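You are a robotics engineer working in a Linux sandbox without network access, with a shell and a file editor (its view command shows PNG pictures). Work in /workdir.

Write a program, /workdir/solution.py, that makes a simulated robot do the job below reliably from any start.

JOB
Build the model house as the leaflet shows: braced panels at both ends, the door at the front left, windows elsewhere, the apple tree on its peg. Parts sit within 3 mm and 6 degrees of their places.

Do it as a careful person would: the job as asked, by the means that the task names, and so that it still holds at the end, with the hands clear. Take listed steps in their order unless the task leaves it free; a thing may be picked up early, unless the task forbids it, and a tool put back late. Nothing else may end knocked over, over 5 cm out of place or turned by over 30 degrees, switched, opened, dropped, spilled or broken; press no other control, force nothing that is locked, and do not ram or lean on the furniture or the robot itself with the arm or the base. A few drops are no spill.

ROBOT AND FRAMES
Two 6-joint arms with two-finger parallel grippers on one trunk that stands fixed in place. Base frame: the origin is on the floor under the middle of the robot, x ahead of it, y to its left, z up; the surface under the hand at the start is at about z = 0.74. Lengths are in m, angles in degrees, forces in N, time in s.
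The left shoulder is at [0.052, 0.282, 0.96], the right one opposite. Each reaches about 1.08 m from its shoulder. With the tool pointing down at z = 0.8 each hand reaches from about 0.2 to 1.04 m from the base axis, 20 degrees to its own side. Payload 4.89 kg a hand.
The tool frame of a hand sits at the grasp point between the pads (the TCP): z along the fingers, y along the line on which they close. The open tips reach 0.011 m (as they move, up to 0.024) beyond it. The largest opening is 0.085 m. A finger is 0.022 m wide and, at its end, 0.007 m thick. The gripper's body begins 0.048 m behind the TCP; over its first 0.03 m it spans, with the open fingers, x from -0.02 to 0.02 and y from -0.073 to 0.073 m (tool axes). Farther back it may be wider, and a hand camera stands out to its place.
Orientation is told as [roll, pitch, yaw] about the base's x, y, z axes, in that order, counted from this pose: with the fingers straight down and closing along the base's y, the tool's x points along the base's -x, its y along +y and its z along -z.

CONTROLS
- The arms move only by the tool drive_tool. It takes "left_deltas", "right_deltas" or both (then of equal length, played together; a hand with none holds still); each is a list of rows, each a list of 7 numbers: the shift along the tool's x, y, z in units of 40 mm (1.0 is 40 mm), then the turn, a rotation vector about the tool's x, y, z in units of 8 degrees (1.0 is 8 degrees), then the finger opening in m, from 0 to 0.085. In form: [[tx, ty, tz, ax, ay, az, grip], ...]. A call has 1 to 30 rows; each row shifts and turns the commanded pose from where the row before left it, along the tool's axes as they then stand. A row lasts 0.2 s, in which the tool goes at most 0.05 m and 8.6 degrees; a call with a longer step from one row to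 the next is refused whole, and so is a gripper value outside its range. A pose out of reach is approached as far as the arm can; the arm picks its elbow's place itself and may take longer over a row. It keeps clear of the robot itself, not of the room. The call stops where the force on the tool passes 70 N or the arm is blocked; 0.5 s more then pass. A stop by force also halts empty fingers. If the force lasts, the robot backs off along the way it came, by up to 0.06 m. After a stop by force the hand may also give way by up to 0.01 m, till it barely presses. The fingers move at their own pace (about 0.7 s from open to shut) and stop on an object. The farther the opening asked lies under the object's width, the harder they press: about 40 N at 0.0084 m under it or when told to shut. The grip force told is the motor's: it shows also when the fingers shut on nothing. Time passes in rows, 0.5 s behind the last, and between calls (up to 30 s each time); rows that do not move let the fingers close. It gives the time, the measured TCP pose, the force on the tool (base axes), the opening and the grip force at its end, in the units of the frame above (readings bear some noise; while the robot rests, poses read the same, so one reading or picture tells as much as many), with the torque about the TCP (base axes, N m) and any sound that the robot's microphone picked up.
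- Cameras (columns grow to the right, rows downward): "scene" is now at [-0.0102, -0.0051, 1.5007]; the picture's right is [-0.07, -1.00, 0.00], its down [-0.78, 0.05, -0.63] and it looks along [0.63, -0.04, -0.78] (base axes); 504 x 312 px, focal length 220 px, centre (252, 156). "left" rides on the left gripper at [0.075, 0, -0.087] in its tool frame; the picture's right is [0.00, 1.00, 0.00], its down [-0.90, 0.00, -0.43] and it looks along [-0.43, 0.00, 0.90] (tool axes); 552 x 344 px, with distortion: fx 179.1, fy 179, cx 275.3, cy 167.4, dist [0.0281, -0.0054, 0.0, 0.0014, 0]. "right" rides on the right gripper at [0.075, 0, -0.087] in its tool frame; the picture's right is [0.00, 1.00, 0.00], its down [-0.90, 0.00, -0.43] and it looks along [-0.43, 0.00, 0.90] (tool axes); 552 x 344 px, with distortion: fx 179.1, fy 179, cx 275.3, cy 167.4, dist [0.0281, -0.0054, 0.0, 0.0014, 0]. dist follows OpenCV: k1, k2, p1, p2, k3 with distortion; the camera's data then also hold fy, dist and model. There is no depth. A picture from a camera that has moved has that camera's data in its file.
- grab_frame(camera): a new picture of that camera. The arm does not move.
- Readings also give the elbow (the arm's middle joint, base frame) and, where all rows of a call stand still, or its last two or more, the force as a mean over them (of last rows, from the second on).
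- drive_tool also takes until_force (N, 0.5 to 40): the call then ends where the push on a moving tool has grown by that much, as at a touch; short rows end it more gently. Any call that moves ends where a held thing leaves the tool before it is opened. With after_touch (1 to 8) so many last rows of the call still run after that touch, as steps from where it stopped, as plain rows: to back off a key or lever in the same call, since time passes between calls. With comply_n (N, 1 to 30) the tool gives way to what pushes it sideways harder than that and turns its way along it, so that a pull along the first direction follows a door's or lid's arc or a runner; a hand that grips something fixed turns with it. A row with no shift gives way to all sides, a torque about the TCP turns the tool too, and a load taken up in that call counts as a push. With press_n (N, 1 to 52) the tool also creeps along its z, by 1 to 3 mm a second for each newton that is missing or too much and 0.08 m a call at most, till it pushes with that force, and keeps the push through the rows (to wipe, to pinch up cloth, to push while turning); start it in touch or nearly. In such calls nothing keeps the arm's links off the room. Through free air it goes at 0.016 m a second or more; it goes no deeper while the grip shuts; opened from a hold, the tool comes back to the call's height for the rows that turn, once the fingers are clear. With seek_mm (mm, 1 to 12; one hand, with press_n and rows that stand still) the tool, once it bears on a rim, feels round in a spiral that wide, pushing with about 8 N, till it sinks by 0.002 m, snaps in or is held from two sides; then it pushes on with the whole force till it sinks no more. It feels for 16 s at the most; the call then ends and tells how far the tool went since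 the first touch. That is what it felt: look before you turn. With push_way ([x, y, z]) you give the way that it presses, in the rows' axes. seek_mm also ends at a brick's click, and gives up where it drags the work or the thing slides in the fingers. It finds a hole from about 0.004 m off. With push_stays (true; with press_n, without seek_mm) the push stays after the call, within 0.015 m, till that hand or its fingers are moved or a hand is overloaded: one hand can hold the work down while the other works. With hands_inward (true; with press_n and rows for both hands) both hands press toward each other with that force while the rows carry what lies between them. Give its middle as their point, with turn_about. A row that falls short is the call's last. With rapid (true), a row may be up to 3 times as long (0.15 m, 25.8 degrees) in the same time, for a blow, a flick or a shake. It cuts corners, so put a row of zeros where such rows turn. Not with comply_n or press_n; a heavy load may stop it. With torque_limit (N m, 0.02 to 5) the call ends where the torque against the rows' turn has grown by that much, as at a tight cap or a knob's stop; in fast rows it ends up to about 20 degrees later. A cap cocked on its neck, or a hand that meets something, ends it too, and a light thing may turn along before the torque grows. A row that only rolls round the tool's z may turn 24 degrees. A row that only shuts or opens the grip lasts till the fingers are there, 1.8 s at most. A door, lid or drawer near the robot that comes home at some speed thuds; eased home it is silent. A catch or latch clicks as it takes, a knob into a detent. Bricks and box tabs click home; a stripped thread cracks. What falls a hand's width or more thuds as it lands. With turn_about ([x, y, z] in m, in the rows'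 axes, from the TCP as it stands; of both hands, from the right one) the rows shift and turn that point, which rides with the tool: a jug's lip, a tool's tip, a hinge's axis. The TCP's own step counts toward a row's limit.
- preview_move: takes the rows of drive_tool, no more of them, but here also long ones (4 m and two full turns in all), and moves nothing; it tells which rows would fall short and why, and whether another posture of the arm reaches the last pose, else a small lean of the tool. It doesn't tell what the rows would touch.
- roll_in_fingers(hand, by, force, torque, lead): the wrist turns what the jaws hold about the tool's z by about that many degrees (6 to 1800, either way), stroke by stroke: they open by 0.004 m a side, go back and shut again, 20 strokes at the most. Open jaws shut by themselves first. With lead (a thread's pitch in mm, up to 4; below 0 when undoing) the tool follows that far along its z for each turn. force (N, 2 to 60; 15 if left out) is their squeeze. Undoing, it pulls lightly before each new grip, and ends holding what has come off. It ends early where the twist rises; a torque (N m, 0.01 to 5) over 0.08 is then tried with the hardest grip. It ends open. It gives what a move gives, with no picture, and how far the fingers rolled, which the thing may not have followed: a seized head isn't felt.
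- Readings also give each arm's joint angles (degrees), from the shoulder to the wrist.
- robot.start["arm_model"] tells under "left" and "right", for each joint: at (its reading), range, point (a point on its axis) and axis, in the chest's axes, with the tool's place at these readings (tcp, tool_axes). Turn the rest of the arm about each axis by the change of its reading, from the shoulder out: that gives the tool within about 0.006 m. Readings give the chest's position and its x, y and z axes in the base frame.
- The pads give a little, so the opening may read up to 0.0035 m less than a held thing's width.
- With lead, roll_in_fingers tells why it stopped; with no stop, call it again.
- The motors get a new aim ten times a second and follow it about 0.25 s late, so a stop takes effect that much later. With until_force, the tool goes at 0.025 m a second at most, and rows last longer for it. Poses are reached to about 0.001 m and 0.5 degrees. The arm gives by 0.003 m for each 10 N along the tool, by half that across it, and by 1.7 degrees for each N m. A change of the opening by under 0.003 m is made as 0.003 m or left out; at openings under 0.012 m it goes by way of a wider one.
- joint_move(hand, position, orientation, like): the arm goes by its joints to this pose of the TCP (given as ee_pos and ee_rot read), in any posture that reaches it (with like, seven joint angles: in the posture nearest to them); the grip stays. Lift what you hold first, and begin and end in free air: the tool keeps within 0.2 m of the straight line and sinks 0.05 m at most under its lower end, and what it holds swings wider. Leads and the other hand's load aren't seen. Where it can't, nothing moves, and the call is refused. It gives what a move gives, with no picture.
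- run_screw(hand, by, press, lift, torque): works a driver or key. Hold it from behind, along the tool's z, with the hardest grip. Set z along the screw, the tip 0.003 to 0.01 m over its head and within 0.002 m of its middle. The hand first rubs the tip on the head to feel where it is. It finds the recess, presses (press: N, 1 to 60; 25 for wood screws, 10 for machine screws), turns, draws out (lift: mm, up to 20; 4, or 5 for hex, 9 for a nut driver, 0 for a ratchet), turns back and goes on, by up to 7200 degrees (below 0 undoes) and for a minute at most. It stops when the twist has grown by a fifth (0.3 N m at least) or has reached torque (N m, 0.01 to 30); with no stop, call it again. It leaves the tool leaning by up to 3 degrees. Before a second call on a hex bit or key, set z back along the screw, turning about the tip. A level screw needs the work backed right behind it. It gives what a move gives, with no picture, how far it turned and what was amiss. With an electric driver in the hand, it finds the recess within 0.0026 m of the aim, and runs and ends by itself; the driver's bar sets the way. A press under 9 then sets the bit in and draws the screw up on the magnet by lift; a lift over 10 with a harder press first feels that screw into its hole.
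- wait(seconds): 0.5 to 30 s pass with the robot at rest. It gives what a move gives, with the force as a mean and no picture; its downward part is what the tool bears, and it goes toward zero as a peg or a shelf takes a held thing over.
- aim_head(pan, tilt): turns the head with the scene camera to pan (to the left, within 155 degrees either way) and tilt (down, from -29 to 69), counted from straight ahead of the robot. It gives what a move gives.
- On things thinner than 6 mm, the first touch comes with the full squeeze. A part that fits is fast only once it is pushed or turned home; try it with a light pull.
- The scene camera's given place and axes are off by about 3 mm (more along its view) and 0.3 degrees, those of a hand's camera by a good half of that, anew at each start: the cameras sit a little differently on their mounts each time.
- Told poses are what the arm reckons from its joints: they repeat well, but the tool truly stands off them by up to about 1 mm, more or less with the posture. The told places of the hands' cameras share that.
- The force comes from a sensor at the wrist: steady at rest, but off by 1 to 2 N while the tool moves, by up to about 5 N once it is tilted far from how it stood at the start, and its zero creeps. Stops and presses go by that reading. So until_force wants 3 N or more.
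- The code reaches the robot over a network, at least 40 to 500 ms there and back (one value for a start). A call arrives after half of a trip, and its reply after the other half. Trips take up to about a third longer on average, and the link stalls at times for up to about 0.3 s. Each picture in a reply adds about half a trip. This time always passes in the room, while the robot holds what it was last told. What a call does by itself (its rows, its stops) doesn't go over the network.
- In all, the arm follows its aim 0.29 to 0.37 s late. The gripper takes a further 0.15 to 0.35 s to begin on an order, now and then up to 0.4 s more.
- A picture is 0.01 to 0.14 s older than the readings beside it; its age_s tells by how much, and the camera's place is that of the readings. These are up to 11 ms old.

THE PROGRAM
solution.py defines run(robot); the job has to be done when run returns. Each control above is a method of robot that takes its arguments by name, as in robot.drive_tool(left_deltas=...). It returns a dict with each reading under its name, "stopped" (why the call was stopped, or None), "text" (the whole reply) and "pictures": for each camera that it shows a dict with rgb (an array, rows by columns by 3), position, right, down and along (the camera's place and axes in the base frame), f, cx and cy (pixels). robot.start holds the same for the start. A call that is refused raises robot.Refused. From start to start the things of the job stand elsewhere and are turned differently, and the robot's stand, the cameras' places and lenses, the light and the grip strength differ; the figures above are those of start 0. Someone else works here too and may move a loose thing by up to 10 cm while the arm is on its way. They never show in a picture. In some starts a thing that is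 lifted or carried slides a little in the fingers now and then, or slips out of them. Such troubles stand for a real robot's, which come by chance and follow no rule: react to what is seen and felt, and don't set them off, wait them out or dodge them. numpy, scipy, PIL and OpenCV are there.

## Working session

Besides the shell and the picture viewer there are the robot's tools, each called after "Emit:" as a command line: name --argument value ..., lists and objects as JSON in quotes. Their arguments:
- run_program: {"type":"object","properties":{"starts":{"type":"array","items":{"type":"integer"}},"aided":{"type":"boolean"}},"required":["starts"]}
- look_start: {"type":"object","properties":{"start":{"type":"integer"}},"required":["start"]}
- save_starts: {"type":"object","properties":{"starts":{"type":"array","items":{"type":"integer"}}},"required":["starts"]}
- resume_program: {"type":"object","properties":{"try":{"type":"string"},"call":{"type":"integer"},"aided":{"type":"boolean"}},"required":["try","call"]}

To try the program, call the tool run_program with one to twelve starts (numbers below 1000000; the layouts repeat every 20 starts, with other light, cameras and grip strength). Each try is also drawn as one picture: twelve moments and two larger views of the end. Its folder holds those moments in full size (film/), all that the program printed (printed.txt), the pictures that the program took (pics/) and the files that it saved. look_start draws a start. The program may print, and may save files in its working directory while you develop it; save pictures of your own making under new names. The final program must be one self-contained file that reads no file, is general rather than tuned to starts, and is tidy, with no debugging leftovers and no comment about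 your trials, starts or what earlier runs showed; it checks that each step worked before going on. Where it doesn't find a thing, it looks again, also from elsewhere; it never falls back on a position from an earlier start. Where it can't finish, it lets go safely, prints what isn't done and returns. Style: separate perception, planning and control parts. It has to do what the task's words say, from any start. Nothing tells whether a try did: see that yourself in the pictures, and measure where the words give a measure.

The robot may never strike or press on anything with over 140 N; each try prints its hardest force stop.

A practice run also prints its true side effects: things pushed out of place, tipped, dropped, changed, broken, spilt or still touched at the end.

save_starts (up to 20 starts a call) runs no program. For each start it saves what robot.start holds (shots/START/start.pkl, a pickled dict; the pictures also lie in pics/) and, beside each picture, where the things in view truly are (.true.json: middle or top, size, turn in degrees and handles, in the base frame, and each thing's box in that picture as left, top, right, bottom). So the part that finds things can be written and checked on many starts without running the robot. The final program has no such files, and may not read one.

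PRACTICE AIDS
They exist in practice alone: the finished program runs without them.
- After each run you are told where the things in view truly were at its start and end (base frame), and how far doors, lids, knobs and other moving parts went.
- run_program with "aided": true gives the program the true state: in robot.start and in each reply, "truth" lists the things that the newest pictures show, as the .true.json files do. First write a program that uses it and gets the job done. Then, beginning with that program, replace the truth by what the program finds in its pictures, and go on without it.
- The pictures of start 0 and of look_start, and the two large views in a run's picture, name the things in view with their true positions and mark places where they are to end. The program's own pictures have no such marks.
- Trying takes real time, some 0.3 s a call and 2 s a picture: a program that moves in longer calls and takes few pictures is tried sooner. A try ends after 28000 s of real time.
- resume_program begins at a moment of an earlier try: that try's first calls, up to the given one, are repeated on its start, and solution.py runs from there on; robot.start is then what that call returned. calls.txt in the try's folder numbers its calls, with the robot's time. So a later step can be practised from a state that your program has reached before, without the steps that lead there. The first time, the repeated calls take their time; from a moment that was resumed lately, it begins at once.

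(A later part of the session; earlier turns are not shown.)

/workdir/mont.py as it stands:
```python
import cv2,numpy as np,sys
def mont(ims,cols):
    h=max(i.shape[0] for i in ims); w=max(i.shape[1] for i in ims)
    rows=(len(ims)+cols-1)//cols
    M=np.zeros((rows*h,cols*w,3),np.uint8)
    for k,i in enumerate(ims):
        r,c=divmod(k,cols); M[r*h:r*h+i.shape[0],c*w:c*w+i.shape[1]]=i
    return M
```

View /workdir/v/m0.png

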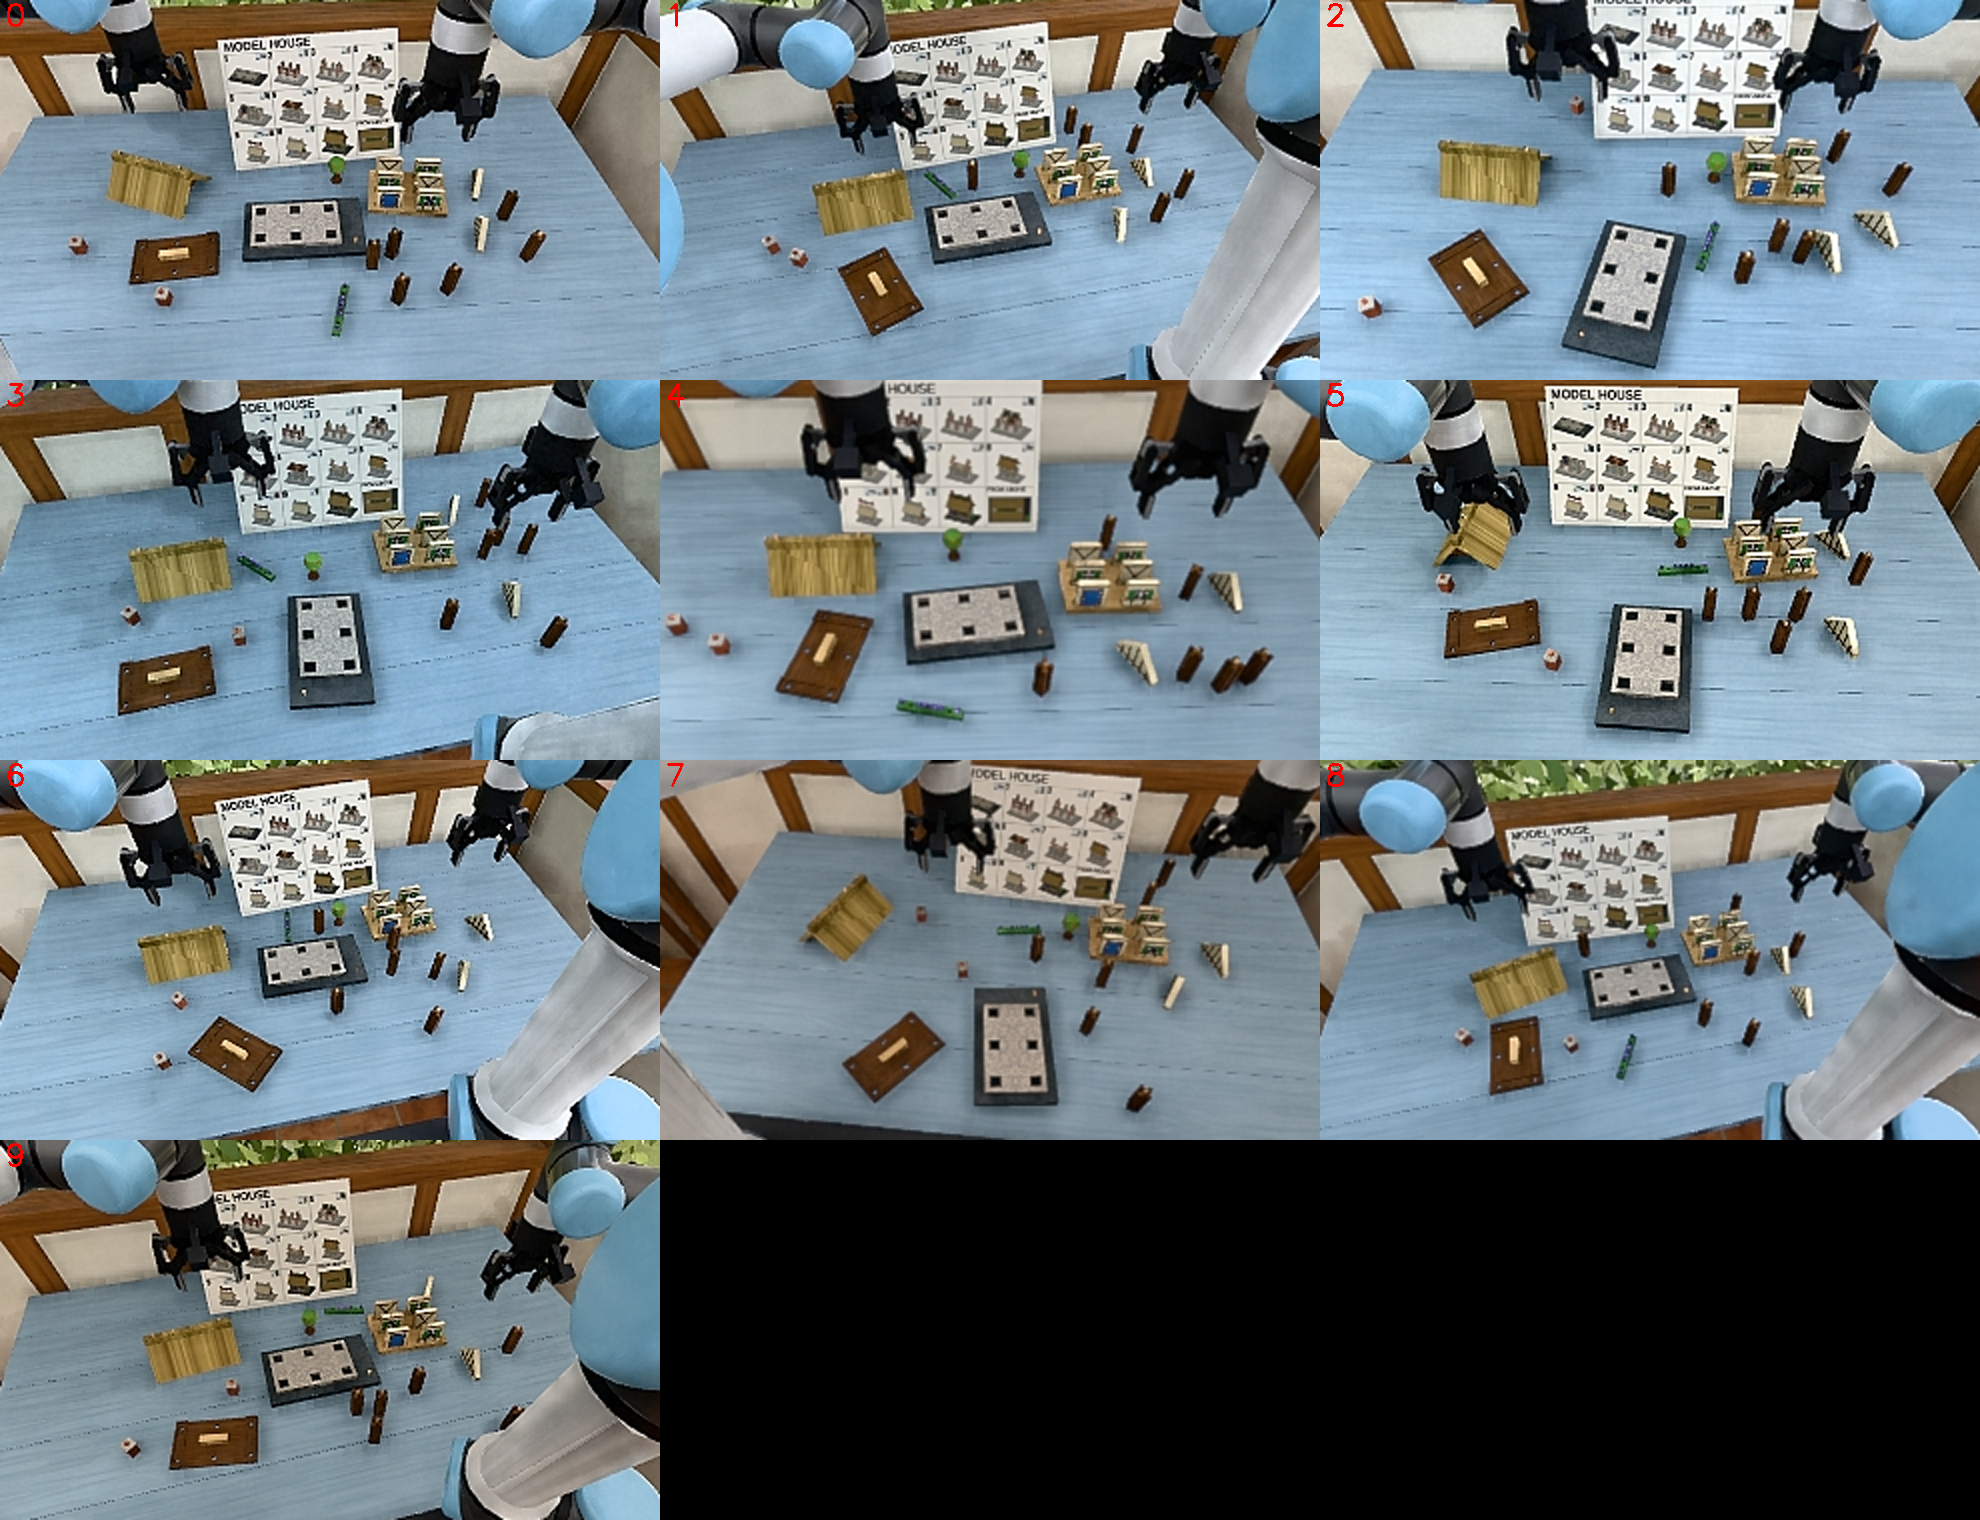

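View /workdir/v/m1.png

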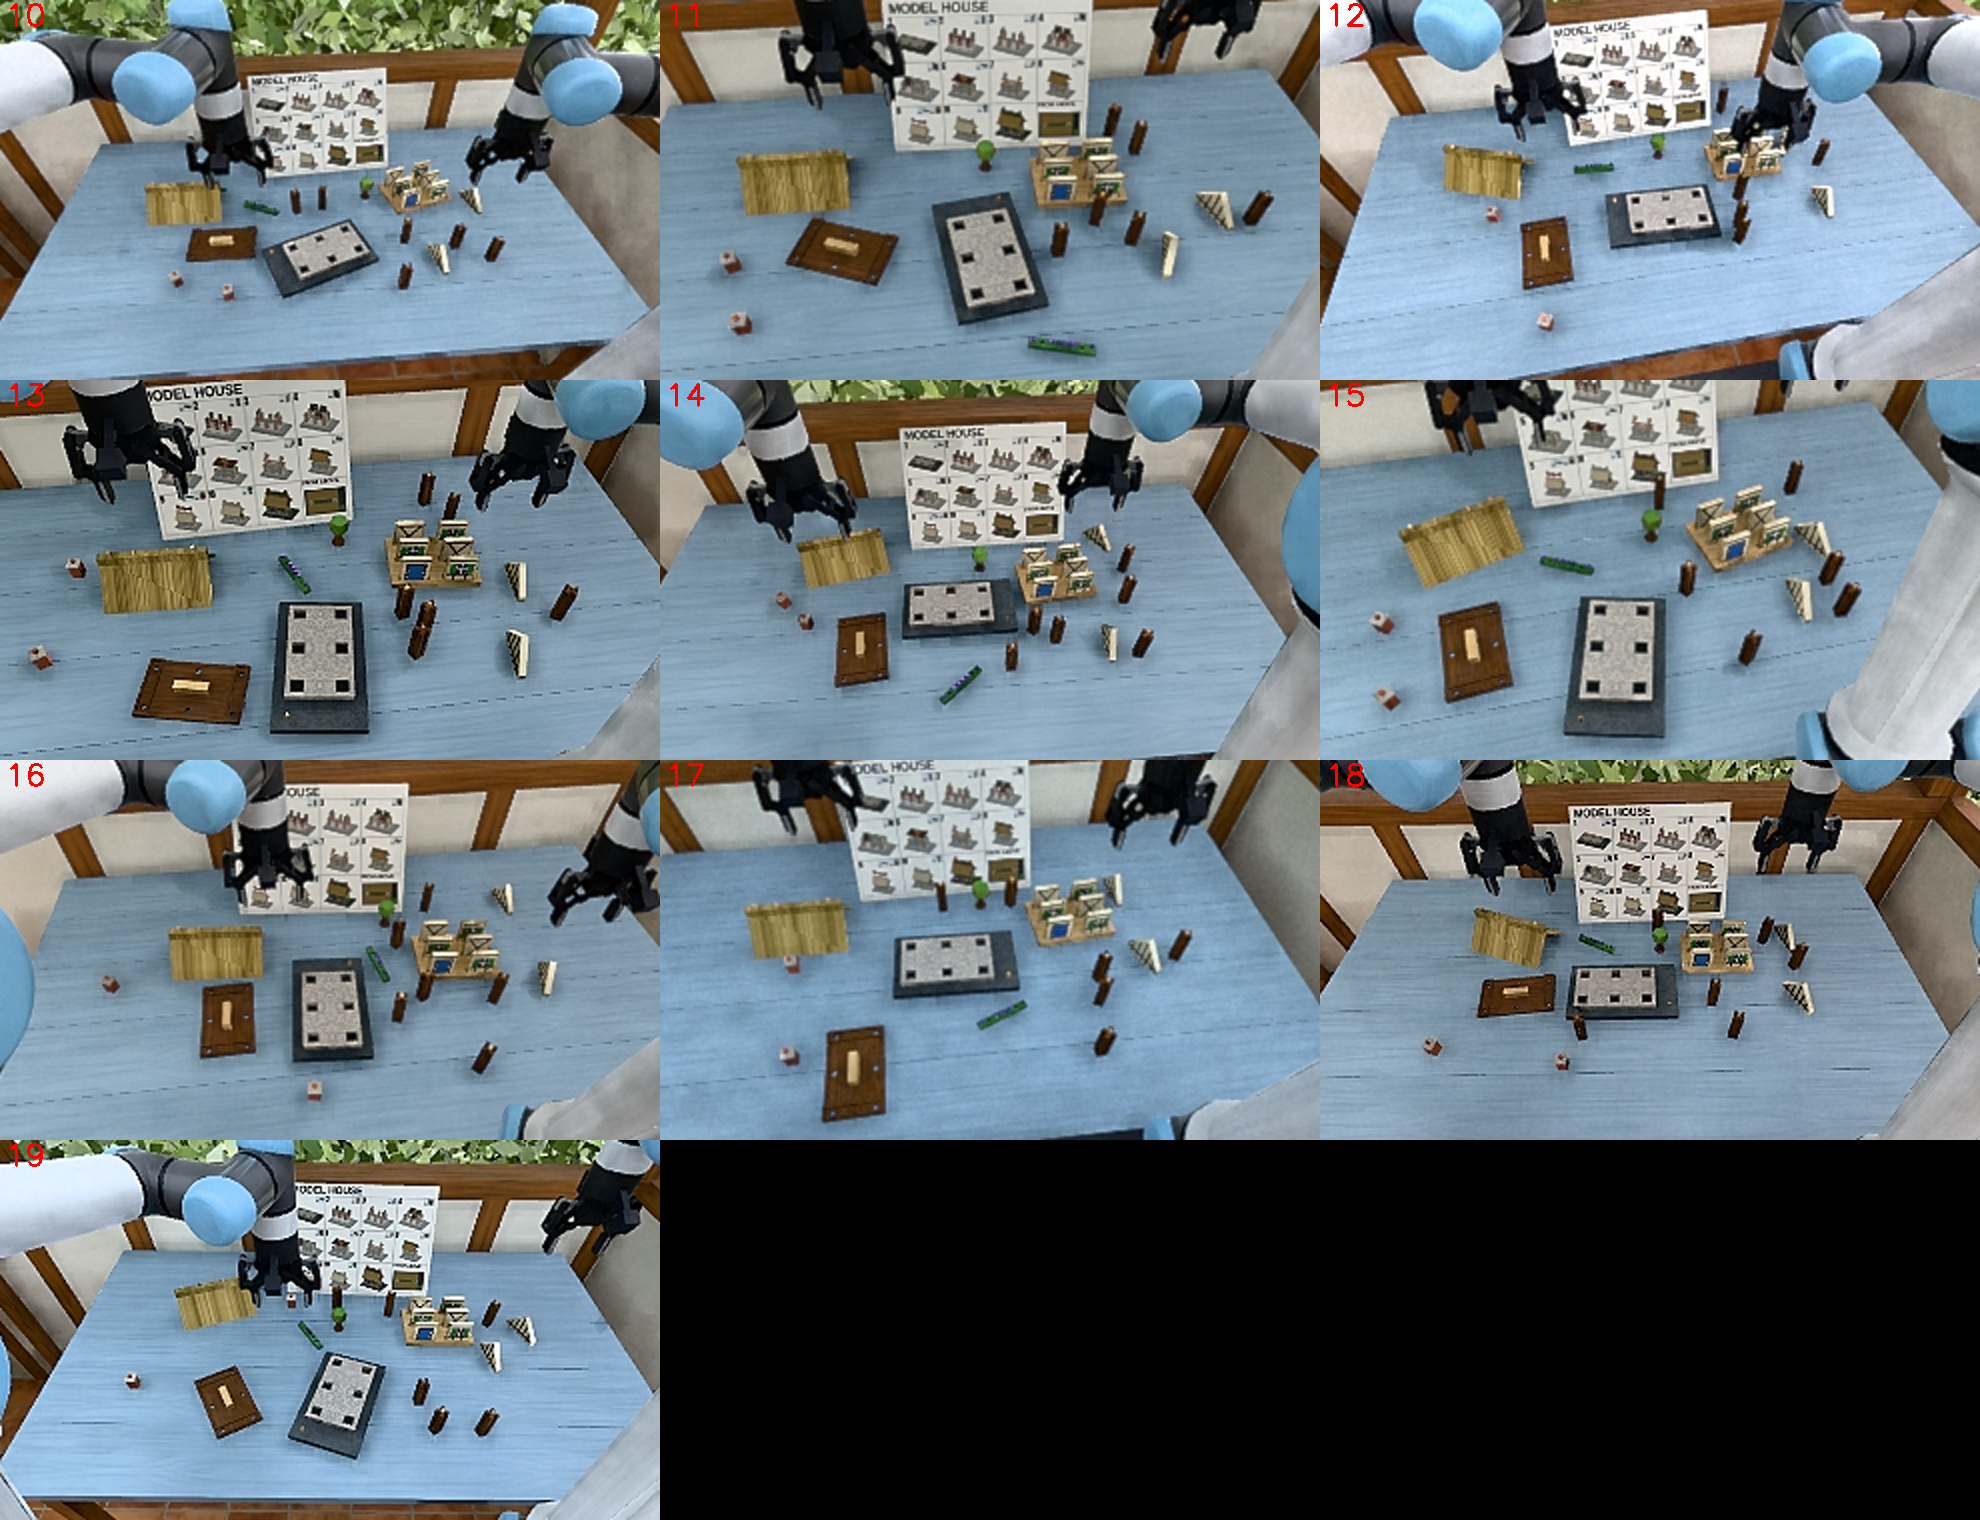

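```bash
cd /workdir; python3 -c "
import json,pickle
names={}
for s in range(20):
    seen={}
    for c in ['scene','right','left']:
        d=json.load(open(f'shots/{s}/pics/000_{c}.true.json'))
        for t in d['things']:
            seen[(t['name'],tuple(t['centre']))]=t
            names.setdefault(t['name'],set()).add((tuple(t['size']),tuple(t['foot_top_z']),tuple(sorted(t.keys()))))
    st=pickle.load(open(f'shots/{s}/start.pkl','rb'))
    print(s,len(seen),'f',st['pictures']['scene']['f'],st['pictures']['left']['f'],st['pictures']['right']['f'], st['pictures']['scene']['position'])
    print('   ',' '.join(f\"{t['name'][:2]}({t['centre'][0]:.2f},{t['centre'][1]:.2f},{t['yaw']:.0f})\" for t in seen.values()))
for k,v in names.items(): print(k,v)
"
```

```text
0 16 f 220.0 179.1 179.1 [-0.0102 -0.0051  1.5007]
    sl(0.61,-0.00,-90) gr(0.44,-0.28,-142) gr(0.51,-0.14,-90) gr(0.62,-0.46,83) gr(0.42,-0.18,45) gr(0.53,-0.19,46) gr(0.51,-0.47,-151) br(0.70,-0.30,-98) br(0.76,-0.21,-98) wi(0.75,-0.30,-98) wi(0.65,-0.29,-98) wi(0.71,-0.21,-98) do(0.66,-0.20,-98) lo(0.56,0.27,-86) ga(0.57,-0.39,-105) ga(0.72,-0.42,-106)
1 16 f 216.6 179.1 179.1 [-0.0112 -0.0152  1.5012]
    sl(0.61,-0.15,-90) gr(0.92,-0.45,1) gr(0.75,-0.15,-24) gr(0.56,-0.54,160) gr(0.62,-0.63,-31) gr(0.80,-0.59,-138) gr(0.84,-0.47,32) br(0.71,-0.45,-90) br(0.77,-0.36,-90) wi(0.77,-0.45,-90) wi(0.67,-0.45,-90) wi(0.71,-0.36,-90) do(0.67,-0.36,-90) lo(0.50,0.10,-159) ga(0.56,-0.45,-106) ga(0.71,-0.57,-87)
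2 16 f 238.4 179.1 179.1 [-0.0132  0.0026  1.4966]
    sl(0.41,0.05,168) gr(0.48,-0.27,-17) gr(0.51,-0.23,-7) gr(0.64,-0.02,53) gr(0.44,-0.16,-171) gr(0.75,-0.39,42) gr(0.66,-0.48,-65) br(0.68,-0.30,-92) br(0.73,-0.21,-92) wi(0.73,-0.30,-92) wi(0.63,-0.30,-92) wi(0.68,-0.21,-92) do(0.63,-0.21,-92) lo(0.42,0.32,-138) ga(0.50,-0.32,-73) ga(0.55,-0.43,-54)
3 16 f 220.7 179.1 179.1 [-0.0128 -0.014   1.4987]
    sl(0.47,-0.12,173) gr(0.69,-0.59,152) gr(0.84,-0.61,53) gr(0.65,-0.64,-122) gr(0.48,-0.37,72) gr(0.66,-0.54,-30) gr(0.39,-0.56,-119) br(0.70,-0.42,-95) br(0.76,-0.34,-95) wi(0.75,-0.43,-95) wi(0.65,-0.42,-95) wi(0.71,-0.33,-95) do(0.66,-0.33,-95) lo(0.46,0.21,93) ga(0.51,-0.54,-104) ga(0.82,-0.52,-113)
4 16 f 257.3 179.1 179.1 [-0.0099 -0.0026  1.5009]
    sl(0.59,-0.01,-84) gr(0.44,-0.42,19) gr(0.46,-0.36,162) gr(0.64,-0.42,-123) gr(0.79,-0.28,147) gr(0.44,-0.12,-139) gr(0.45,-0.47,22) br(0.67,-0.31,-90) br(0.72,-0.22,-90) wi(0.72,-0.31,-90) wi(0.62,-0.31,-90) wi(0.67,-0.22,-90) do(0.62,-0.22,-90) lo(0.53,0.26,-14) ga(0.49,-0.28,-64) ga(0.64,-0.49,-75)
5 16 f 242.6 179.1 179.1 [-0.0093  0.0027  1.5019]
    sl(0.50,0.02,177) gr(0.62,-0.18,-78) gr(0.73,-0.42,-175) gr(0.62,-0.10,-95) gr(0.54,-0.23,-91) gr(0.91,-0.23,179) gr(0.62,-0.28,-53) br(0.79,-0.29,-83) br(0.83,-0.19,-83) wi(0.84,-0.28,-83) wi(0.74,-0.29,-83) wi(0.78,-0.20,-83) do(0.73,-0.20,-83) lo(0.57,0.33,103) ga(0.57,-0.35,-68) ga(0.83,-0.39,-55)
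6 16 f 187.8 179.1 179.1 [-0.0141 -0.0143  1.4971]
    sl(0.61,-0.10,-90) gr(0.74,-0.15,118) gr(0.56,-0.30,-34) gr(0.37,-0.34,-145) gr(0.47,-0.14,22) gr(0.64,-0.33,-150) gr(0.52,-0.40,53) br(0.74,-0.42,-89) br(0.79,-0.33,-89) wi(0.79,-0.42,-89) wi(0.69,-0.42,-89) wi(0.74,-0.33,-89) do(0.69,-0.33,-89) lo(0.40,0.11,-131) ga(0.51,-0.47,-114) ga(0.65,-0.59,-71)
7 16 f 201.1 179.1 179.1 [-0.0149  0.0067  1.4949]
    sl(0.37,-0.02,6) gr(0.55,-0.21,-10) gr(0.60,-0.06,-45) gr(0.90,-0.40,29) gr(0.81,-0.34,152) gr(0.42,-0.17,50) gr(0.26,-0.25,-16) br(0.68,-0.33,-91) br(0.73,-0.24,-91) wi(0.73,-0.33,-91) wi(0.63,-0.33,-91) wi(0.68,-0.24,-91) do(0.63,-0.23,-91) lo(0.33,0.22,140) ga(0.54,-0.37,-113) ga(0.64,-0.48,-72)
8 16 f 194.0 179.1 179.1 [-0.0116 -0.0176  1.5013]
    sl(0.61,-0.15,-90) gr(0.76,-0.04,140) gr(0.82,-0.49,-55) gr(0.47,-0.28,129) gr(0.40,-0.36,130) gr(0.63,-0.59,15) gr(0.60,-0.45,-148) br(0.71,-0.45,-90) br(0.77,-0.36,-90) wi(0.77,-0.45,-90) wi(0.67,-0.45,-90) wi(0.71,-0.36,-90) do(0.67,-0.36,-90) lo(0.49,0.16,-180) ga(0.47,-0.53,-92) ga(0.61,-0.54,-90)
9 16 f 194.9 179.1 179.1 [-0.0131 -0.0188  1.4997]
    sl(0.56,-0.15,-90) gr(0.35,-0.22,71) gr(0.43,-0.20,-1) gr(0.41,-0.25,167) gr(0.51,-0.63,-109) gr(0.45,-0.35,-6) gr(0.30,-0.51,55) br(0.63,-0.45,-94) br(0.69,-0.36,-94) wi(0.68,-0.45,-94) wi(0.58,-0.45,-94) wi(0.64,-0.36,-94) do(0.59,-0.36,-94) lo(0.43,0.11,-99) ga(0.49,-0.52,-96) ga(0.77,-0.53,-121)
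10 16 f 186.8 179.1 179.1 [-0.0069 -0.0062  1.5056]
    sl(0.61,-0.04,111) gr(0.57,-0.48,-90) gr(0.80,-0.07,-12) gr(0.62,-0.40,-170) gr(0.65,-0.28,-105) gr(0.79,0.01,23) gr(0.50,-0.24,-90) br(0.85,-0.39,-74) br(0.87,-0.29,-74) wi(0.90,-0.38,-74) wi(0.80,-0.40,-74) wi(0.82,-0.30,-74) do(0.78,-0.32,-74) lo(0.68,0.21,-90) ga(0.58,-0.35,-79) ga(0.78,-0.50,-72)
11 16 f 249.5 179.1 179.1 [-0.0116 -0.0075  1.499 ]
    sl(0.52,-0.06,7) gr(0.55,-0.59,89) gr(0.53,-0.34,-113) gr(0.83,-0.38,44) gr(0.77,-0.42,-97) gr(0.52,-0.20,2) gr(0.58,-0.28,-120) br(0.69,-0.32,-92) br(0.74,-0.23,-92) wi(0.74,-0.32,-92) wi(0.64,-0.31,-92) wi(0.69,-0.23,-92) do(0.64,-0.22,-92) lo(0.56,0.20,69) ga(0.49,-0.40,-109) ga(0.58,-0.52,-72)
12 16 f 193.2 179.1 179.1 [-0.0141 -0.0125  1.4967]
    sl(0.56,-0.15,88) gr(0.51,-0.33,-104) gr(0.67,-0.60,62) gr(0.59,-0.35,-146) gr(0.46,-0.32,130) gr(0.94,-0.41,-137) gr(0.89,-0.53,-10) br(0.71,-0.45,-90) br(0.77,-0.36,-90) wi(0.77,-0.45,-90) wi(0.67,-0.45,-90) wi(0.71,-0.36,-90) do(0.67,-0.36,-90) lo(0.51,0.14,2) ga(0.53,-0.56,-89) ga(0.75,-0.54,-114)
13 16 f 249.2 179.1 179.1 [-0.0111 -0.009   1.4998]
    sl(0.46,-0.06,173) gr(0.46,-0.24,28) gr(0.87,-0.36,108) gr(0.79,-0.39,-126) gr(0.55,-0.23,-167) gr(0.51,-0.53,-32) gr(0.51,-0.26,-84) br(0.67,-0.37,-96) br(0.73,-0.28,-96) wi(0.72,-0.37,-96) wi(0.62,-0.36,-96) wi(0.68,-0.28,-96) do(0.63,-0.27,-96) lo(0.43,0.16,-102) ga(0.43,-0.42,-99) ga(0.60,-0.48,-94)
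14 16 f 203.7 179.1 179.1 [-0.0102 -0.006   1.5008]
    sl(0.61,-0.00,-90) gr(0.51,-0.22,93) gr(0.61,-0.41,-179) gr(0.72,-0.44,-136) gr(0.45,-0.11,-177) gr(0.46,-0.39,73) gr(0.54,-0.17,-49) br(0.69,-0.29,-85) br(0.73,-0.20,-85) wi(0.74,-0.29,-85) wi(0.64,-0.30,-85) wi(0.69,-0.20,-85) do(0.64,-0.21,-85) lo(0.52,0.22,-174) ga(0.49,-0.33,-95) ga(0.83,-0.40,-61)
15 16 f 244.9 179.1 179.1 [-0.0158 -0.0143  1.4951]
    sl(0.39,-0.06,167) gr(0.52,-0.21,-56) gr(0.49,-0.48,93) gr(0.42,-0.48,-10) gr(0.75,-0.51,-94) gr(0.76,-0.21,75) gr(0.36,-0.28,34) br(0.65,-0.40,-77) br(0.68,-0.30,-77) wi(0.70,-0.39,-77) wi(0.60,-0.41,-77) wi(0.63,-0.31,-77) do(0.58,-0.32,-77) lo(0.47,0.19,6) ga(0.46,-0.41,-90) ga(0.59,-0.50,-69)
16 16 f 220.8 179.1 179.1 [-0.0106 -0.0086  1.5004]
    sl(0.56,-0.08,-4) gr(0.56,-0.29,-62) gr(0.54,-0.44,-125) gr(0.51,-0.22,166) gr(0.38,-0.35,-138) gr(0.85,-0.37,-30) gr(0.72,-0.27,-56) br(0.66,-0.44,-94) br(0.72,-0.35,-94) wi(0.71,-0.44,-94) wi(0.61,-0.43,-94) wi(0.67,-0.35,-94) do(0.62,-0.34,-94) lo(0.55,0.13,1) ga(0.58,-0.57,-107) ga(0.85,-0.58,-83)
17 16 f 215.9 179.1 179.1 [-0.0155 -0.0081  1.4943]
    sl(0.57,-0.01,-92) gr(0.44,-0.30,54) gr(0.54,-0.49,163) gr(0.33,-0.27,97) gr(0.75,0.01,-86) gr(0.74,-0.16,40) gr(0.50,-0.31,-156) br(0.68,-0.33,-85) br(0.72,-0.23,-85) wi(0.73,-0.33,-85) wi(0.63,-0.33,-85) wi(0.67,-0.24,-85) do(0.62,-0.24,-85) lo(0.34,0.20,2) ga(0.54,-0.42,-69) ga(0.75,-0.41,-85)
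18 16 f 191.7 179.1 179.1 [-1.1400e-02 -1.2000e-03  1.4988e+00]
    sl(0.56,0.05,-90) gr(0.53,-0.17,173) gr(0.44,-0.21,74) gr(0.64,-0.40,113) gr(0.78,-0.04,121) gr(0.44,0.14,-167) gr(0.74,-0.33,138) br(0.69,-0.24,-91) br(0.74,-0.15,-91) wi(0.74,-0.24,-91) wi(0.64,-0.24,-91) wi(0.69,-0.15,-91) do(0.64,-0.15,-91) lo(0.56,0.31,-84) ga(0.54,-0.38,-64) ga(0.74,-0.39,-77)
19 16 f 192.4 179.1 179.1 [-9.9000e-03  7.0000e-04  1.5008e+00]
    sl(0.51,-0.03,161) gr(0.84,-0.03,21) gr(0.52,-0.22,6) gr(0.44,-0.25,-149) gr(0.79,-0.45,130) gr(0.82,-0.18,69) gr(0.43,-0.35,111) br(0.77,-0.35,-90) br(0.81,-0.26,-90) wi(0.81,-0.35,-90) wi(0.71,-0.35,-90) wi(0.77,-0.26,-90) do(0.71,-0.26,-90) lo(0.52,0.24,29) ga(0.66,-0.43,-81) ga(0.75,-0.54,-66)
slate base {((0.265, 0.16, 0.03), (0.74, 0.77), ('box', 'centre', 'foot_top_z', 'name', 'size', 'tilt', 'yaw'))}
grooved post {((0.022, 0.022, 0.085), (0.74, 0.825), ('box', 'centre', 'foot_top_z', 'name', 'size', 'tilt', 'yaw')), ((0.022, 0.022, 0.085), (0.74, 0.825), ('centre', 'foot_top_z', 'name', 'size', 'tilt', 'yaw'))}
braced panel {((0.061, 0.012, 0.066), (0.746, 0.812), ('box', 'centre', 'foot_top_z', 'name', 'size', 'tilt', 'yaw'))}
window panel {((0.061, 0.012, 0.066), (0.746, 0.812), ('box', 'centre', 'foot_top_z', 'name', 'size', 'tilt', 'yaw')), ((0.061, 0.012, 0.066), (0.746, 0.812), ('centre', 'foot_top_z', 'name', 'size', 'tilt', 'yaw'))}
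door panel {((0.061, 0.012, 0.066), (0.746, 0.812), ('box', 'centre', 'foot_top_z', 'name', 'size', 'tilt', 'yaw'))}
loft floor {((0.18, 0.11, 0.025), (0.74, 0.765), ('box', 'centre', 'foot_top_z', 'name', 'size', 'tilt', 'yaw')), ((0.18, 0.11, 0.025), (0.74, 0.765), ('centre', 'foot_top_z', 'name', 'size', 'tilt', 'yaw'))}
gable {((0.014, 0.098, 0.061), (0.74, 0.801), ('centre', 'foot_top_z', 'name', 'size', 'tilt', 'yaw')), ((0.014, 0.098, 0.061), (0.74, 0.801), ('box', 'centre', 'foot_top_z', 'name', 'size', 'tilt', 'yaw'))}
```

```bash
cd /workdir; cat > geo.py <<'E'
import numpy as np, cv2, json, pickle
def ray(cam,uv):
    uv=np.asarray(uv,float).reshape(-1,2)
    if 'dist' in cam:
        K=np.array([[cam['f'],0,cam['cx']],[0,cam['fy'],cam['cy']],[0,0,1]])
        n=cv2.undistortPointsIter(uv.reshape(-1,1,2),K,np.array(cam['dist'],float),None,None,(3,30,1e-9)).reshape(-1,2)
    else:
        n=(uv-[cam['cx'],cam['cy']])/cam['f']
    return n[:,:1]*np.array(cam['right'])+n[:,1:]*np.array(cam['down'])+np.array(cam['along'])
def onz(cam,uv,z):
    d=ray(cam,uv); p=np.array(cam['position'])
    return p+d*((z-p[2])/d[:,2:])
def proj(cam,P):
    P=np.asarray(P,float).reshape(-1,3)-np.array(cam['position'])
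    z=P@np.array(cam['along']); x=P@np.array(cam['right'])/z; y=P@np.array(cam['down'])/z
    if 'dist' in cam:
        k1,k2,p1,p2,k3=cam['dist']; r=x*x+y*y; g=1+k1*r+k2*r*r+k3*r**3
        x,y=x*g+2*p1*x*y+p2*(r+2*x*x), y*g+p1*(r+2*y*y)+2*p2*x*y
    return np.stack([cam['cx']+cam['f']*x,cam['cy']+cam.get('fy',cam['f'])*y],1)
def tri(cams,uvs):
    A=np.zeros((3,3));b=np.zeros(3)
    for c,u in zip(cams,uvs):
        d=ray(c,u)[0]; d/=np.linalg.norm(d); M=np.eye(3)-np.outer(d,d); A+=M; b+=M@np.array(c['position'])
    return np.linalg.solve(A,b)
E
python3 -c "
from geo import *
st=pickle.load(open('shots/0/start.pkl','rb'))
c=st['pictures']['scene']; l=st['pictures']['left']; r=st['pictures']['right']
print(onz(c,[(208.4,125),(289.6,118)],0.74))
print(onz(l,[(203/3,573/3),(715/3,540/3),(748/3,712/3)],0.74))
print(ray(c,[(199,60.4),(288.6,54)]))
for z in [.95,.98,1.0,1.02,1.05]: print(onz(c,[(199,60.4),(288.6,54)],z))
"
```

```text
[[ 0.81674803  0.15823756  0.74      ]
 [ 0.84127975 -0.2571991   0.74      ]]
[[ 0.85347182 -0.26409215  0.74      ]
 [ 0.82404245  0.15833807  0.74      ]
 [ 1.01461657  0.1730775   0.74      ]]
[[ 0.98030736  0.17528482 -0.50497509]
 [ 0.97547827 -0.23257555 -0.48669727]]
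[[ 1.05887306  0.18605666  0.95      ]
 [ 1.09355775 -0.2682602   0.95      ]]
[[ 1.00063411  0.17564318  0.98      ]
 [ 1.03342931 -0.25392426  0.98      ]]
[[ 0.96180814  0.16870087  1.        ]
 [ 0.99334368 -0.24436696  1.        ]]
[[ 0.92298217  0.16175855  1.02      ]
 [ 0.95325805 -0.23480966  1.02      ]]
[[ 0.86474321  0.15134508  1.05      ]
 [ 0.89312961 -0.22047371  1.05      ]]
```

```bash
cd /workdir; cat > lib0.py <<'E'
import numpy as np, cv2
from scipy.spatial.transform import Rotation as Rot
R0=np.diag([-1.,1,-1])
def rpy(r,p,y): return Rot.from_euler('xyz',[r,p,y],degrees=True).as_matrix()@R0
CAM=np.array([0.075,0,-0.087])
class Arm:
    def __init__(s,robot,side):
        s.robot=robot; s.side=side; s.read(robot.start); s.grip=min(0.085,robot.start[side+'_width'])
    def read(s,r):
        s.r=r; s.p=np.array(r[s.side+'_ee_pos'],float); s.R=rpy(*r[s.side+'_ee_rot'])
        s.f=np.array(r[s.side+'_force']); s.w=r[s.side+'_width']
    def rows(s,p,R,step=0.04,astep=8,grip=None):
        if grip is not None: s.grip=grip
        d=np.array(p)-s.p; rv=Rot.from_matrix(s.R.T@R).as_rotvec()
        n=int(max(1,np.ceil(np.linalg.norm(d)/step),np.ceil(np.degrees(np.linalg.norm(rv))/astep)))
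        out=[];Rc=s.R
        for i in range(n):
            out.append(list(Rc.T@d/n/0.04)+list(np.degrees(rv)/n/8)+[s.grip])
            Rc=Rc@Rot.from_rotvec(rv/n).as_matrix()
        return out
    def drive(s,rows,**k):
        for i in range(0,len(rows),30):
            r=s.robot.drive_tool(**{s.side+'_deltas':[[float(x) for x in q] for q in rows[i:i+30]]},**k); s.read(r)
            if r['stopped']: print('STOP',r['stopped']); break
        return r
    def go(s,p,R=None,step=0.04,grip=None,**k):
        R=s.R if R is None else R
        r=s.drive(s.rows(p,R,step,grip=grip),**k)
        print(s.side,'go',np.round(p,4),'err',np.round((s.p-p)*1000,1),np.round(np.degrees(Rot.from_matrix(s.R@R.T).as_rotvec()),2),'f',s.f,'w',s.w,'t',r['clock'],list(r.get('pictures',{})))
        return r
    def campos(s,c,R,**k): return s.go(np.array(c)-R@CAM,R,**k)
    def shot(s): return s.robot.grab_frame(camera=s.side)
E
cat lib0.py > solution.py; cat >> solution.py <<'E'
def run(robot):
    print([a for a in dir(robot) if not a.startswith('_')])
    L=Arm(robot,'left'); Rr=Arm(robot,'right')
    r=Rr.go([0.45,-0.55,1.1]); print(r['text'])
    R=rpy(0,-45,0)
    n=np.array([-0.943,-0.07,0.333])
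    for v in (0.78,0.5,0.22):
        for u in (0.125,0.375,0.625,0.875):
            b=np.array([0.822,0.158,0.74])*(1-u)+np.array([0.85,-0.262,0.74])*u
            c=b+np.array([0.1,0.007,0.28])*v
            L.campos(c+n*0.15+[0,0,0.035],rpy(0,-45,4))
            r=L.shot()
    print(r['text'])
    print(r.keys())
E
```

```text
(no output)
```

Emit:
run_program --starts '[0]' --aided true

```text
start 0: the program ran to its end; ended at 26 s after 25 calls; force stops 0; side effects: none; picture: runs/003_start0/film.png
truly, at the start (base frame, m): slate base middle [0.615, -0.002, 0.755], turned -90.0 degrees; grooved post middle [0.438, -0.284, 0.783], turned -142.0 degrees; grooved post middle [0.509, -0.141, 0.783], turned -90.0 degrees; grooved post middle [0.621, -0.459, 0.783], turned 83.0 degrees; grooved post middle [0.423, -0.181, 0.783], turned 45.0 degrees; grooved post middle [0.534, -0.187, 0.783], turned 46.0 degrees; grooved post middle [0.507, -0.472, 0.783], turned -151.0 degrees; braced panel middle [0.701, -0.296, 0.779], turned -98.0 degrees; braced panel middle [0.763, -0.215, 0.779], turned -98.0 degrees; window panel middle [0.75, -0.304, 0.779], turned -98.0 degrees; window panel middle [0.651, -0.289, 0.779], turned -98.0 degrees; window panel middle [0.714, -0.207, 0.779], turned -98.0 degrees; door panel middle [0.664, -0.2, 0.779], turned -98.0 degrees; loft floor middle [0.557, 0.272, 0.752], turned -86.0 degrees; gable middle [0.572, -0.388, 0.771], turned -105.0 degrees; gable middle [0.723, -0.423, 0.771], turned -106.0 degrees
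truly, at the end (base frame, m): slate base middle [0.615, -0.002, 0.755], turned -90.0 degrees; grooved post middle [0.438, -0.284, 0.783], turned -142.0 degrees; grooved post middle [0.509, -0.141, 0.783], turned -90.0 degrees; grooved post middle [0.621, -0.459, 0.783], turned 83.0 degrees; grooved post middle [0.423, -0.181, 0.783], turned 45.0 degrees; grooved post middle [0.534, -0.187, 0.783], turned 46.0 degrees; grooved post middle [0.507, -0.472, 0.783], turned -151.0 degrees; braced panel middle [0.701, -0.296, 0.779], turned -98.0 degrees; braced panel middle [0.763, -0.215, 0.779], turned -98.0 degrees; window panel middle [0.75, -0.304, 0.779], turned -98.0 degrees; window panel middle [0.651, -0.289, 0.779], turned -98.0 degrees; window panel middle [0.714, -0.207, 0.779], turned -98.0 degrees; door panel middle [0.664, -0.2, 0.779], turned -98.0 degrees; loft floor middle [0.557, 0.272, 0.752], turned -86.0 degrees; gable middle [0.572, -0.388, 0.771], turned -105.0 degrees; gable middle [0.723, -0.423, 0.771], turned -106.0 degrees
['Refused', 'start']
right go [ 0.45 -0.55  1.1 ] err [-0.4  0.4  0.7] [0.1 0.1 0. ] f [0.6 0.2 0. ] w 0.0853 t 2.6 []
clock: 2.6
left_ee_pos: [0.6827, 0.2491, 1.0362]
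left_ee_rot: [0.0, 0.0, 0.0]
left_force: [0.4, 0.2, -0.1]
left_moment: [-0.03, 0.04, 0.01]
left_width: 0.0853
left_grasp_force: 0.1
left_joint angles: [3.3, 20.3, 0.0, 81.5, 101.8, 90.0, 3.3]
left_elbow: [0.207, 0.4039, 1.359]
right_ee_pos: [0.4496, -0.5496, 1.1007]
right_ee_rot: [0.0, -0.1, 0.1]
right_force: [0.6, 0.2, 0.0]
right_moment: [-0.03, 0.11, 0.0]
right_width: 0.0853
right_grasp_force: 0.0
right_joint angles: [-37.5, -14.1, 0.0, 108.4, 94.4, 89.9, -37.6]
right_elbow: [-0.018, -0.351, 1.372]
right joints allow a turn about the tool's z of: [210.0, -130.0]
chest position: [0.0001, 0.0002, 0.96]
chest axes: [[1.0, -0.0001, 0.0], [0.0001, 1.0, 0.0], [0.0, 0.0, 1.0]]
head pan, tilt: [-3.9, 51.1]
left go [0.8763 0.1085 1.0349] err [-0.4 -0.4 -0.2] [ 0.12  0.31 -0.16] f [ 1.4 -0.6  3.2] w 0.0853 t 4.6 []
left go [0.8833 0.0035 1.0349] err [0.3 0.7 0.6] [ 0.16 -0.29  0.04] f [ 1.9 -0.2  3.4] w 0.0853 t 6.3 []
left go [ 0.8903 -0.1015  1.0349] err [-0.1  0.   0.5] [-0.35 -0.03  0.05] f [ 1.6 -0.4  3.3] w 0.0853 t 8.0 []
left go [ 0.8973 -0.2065  1.0349] err [-4.1 52.7 -0.6] [-0.35 -0.03 -0.05] f [1.9 0.1 2.9] w 0.0853 t 9.8 []
left go [0.8483 0.1065 0.9565] err [0.2 0.5 1.5] [-0.06 -0.1  -0.17] f [ 1.8 -0.9  3.4] w 0.0853 t 12.5 []
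left go [0.8553 0.0015 0.9565] err [ 0.1 -0.2 -0.3] [0.13 0.11 0.04] f [ 2.1 -0.3  3. ] w 0.0853 t 14.5 []
left go [ 0.8623 -0.1035  0.9565] err [ 0.6  0.1 -0.9] [ 0.29 -0.08  0.28] f [ 2.  -0.1  2.9] w 0.0853 t 16.2 []
left go [ 0.8693 -0.2085  0.9565] err [-1.7  4.9  0.6] [-0.21 -0.01 -0.21] f [ 1.8 -0.1  3.2] w 0.0853 t 17.9 []
left go [0.8203 0.1045 0.8781] err [1.  0.1 0.3] [-0.06 -0.2  -0.07] f [ 1.7 -1.   3.5] w 0.0853 t 20.9 []
left go [ 8.273e-01 -5.000e-04  8.781e-01] err [ 0.2 -0.1 -1. ] [0.06 0.1  0.17] f [ 1.9 -0.4  3.5] w 0.0853 t 22.6 []
left go [ 0.8343 -0.1055  0.8781] err [-0.4  0.1  0.5] [0.06 0.1  0.17] f [ 1.6 -0.4  2.9] w 0.0853 t 24.3 []
left go [ 0.8413 -0.2105  0.8781] err [-0.2  0.5 -0.2] [ 0.22 -0.09 -0.19] f [ 1.7 -0.5  3.3] w 0.0853 t 26.0 []
taken
dict_keys(['stopped', 'text', 'taken', 'truth', 'pictures'])
```

```bash
cd /workdir; ls runs/003_start0 runs/003_start0/*/ | head -80; cat runs/003_start0/calls.txt | head -5; python3 -c "
from mont import *
import glob
fs=sorted(glob.glob('runs/003_start0/pics/*left.png'))
print(fs)
ims=[cv2.rotate(cv2.imread(f),cv2.ROTATE_180)[120:,130:420] for f in fs[-12:]]
ims=[cv2.resize(i,None,fx=3,fy=3,interpolation=cv2.INTER_CUBIC) for i in ims]
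for j in range(3): cv2.imwrite(f'v/m{j}.png',mont(ims[j*4:j*4+4],2))
"
```

```text
runs/003_start0:
calls.txt
film
film.png
pics
printed.txt
solution.py

runs/003_start0/film/:
00_0s.png
01_0s.png
02_6s.png
03_6s.png
04_13s.png
05_13s.png
06_18s.png
07_18s.png
08_24s.png
09_24s.png
10_26s.png
11_26s.png

runs/003_start0/pics/:
000_left.json
000_left.png
000_right.json
000_right.png
000_scene.json
000_scene.png
003_left.json
003_left.png
006_left.json
006_left.png
008_left.json
008_left.png
010_left.json
010_left.png
013_left.json
013_left.png
015_left.json
015_left.png
017_left.json
017_left.png
020_left.json
020_left.png
022_left.json
022_left.png
024_left.json
024_left.png
027_left.json
027_left.png
029_left.json
029_left.png
1 2.6 s drive_tool
2 4.6 s drive_tool
3 4.8 s grab_frame
4 6.3 s drive_tool
5 6.5 s grab_frame
['runs/003_start0/pics/000_left.png', 'runs/003_start0/pics/003_left.png', 'runs/003_start0/pics/006_left.png', 'runs/003_start0/pics/008_left.png', 'runs/003_start0/pics/010_left.png', 'runs/003_start0/pics/013_left.png', 'runs/003_start0/pics/015_left.png', 'runs/003_start0/pics/017_left.png', 'runs/003_start0/pics/020_left.png', 'runs/003_start0/pics/022_left.png', 'runs/003_start0/pics/024_left.png', 'runs/003_start0/pics/027_left.png', 'runs/003_start0/pics/029_left.png']
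```

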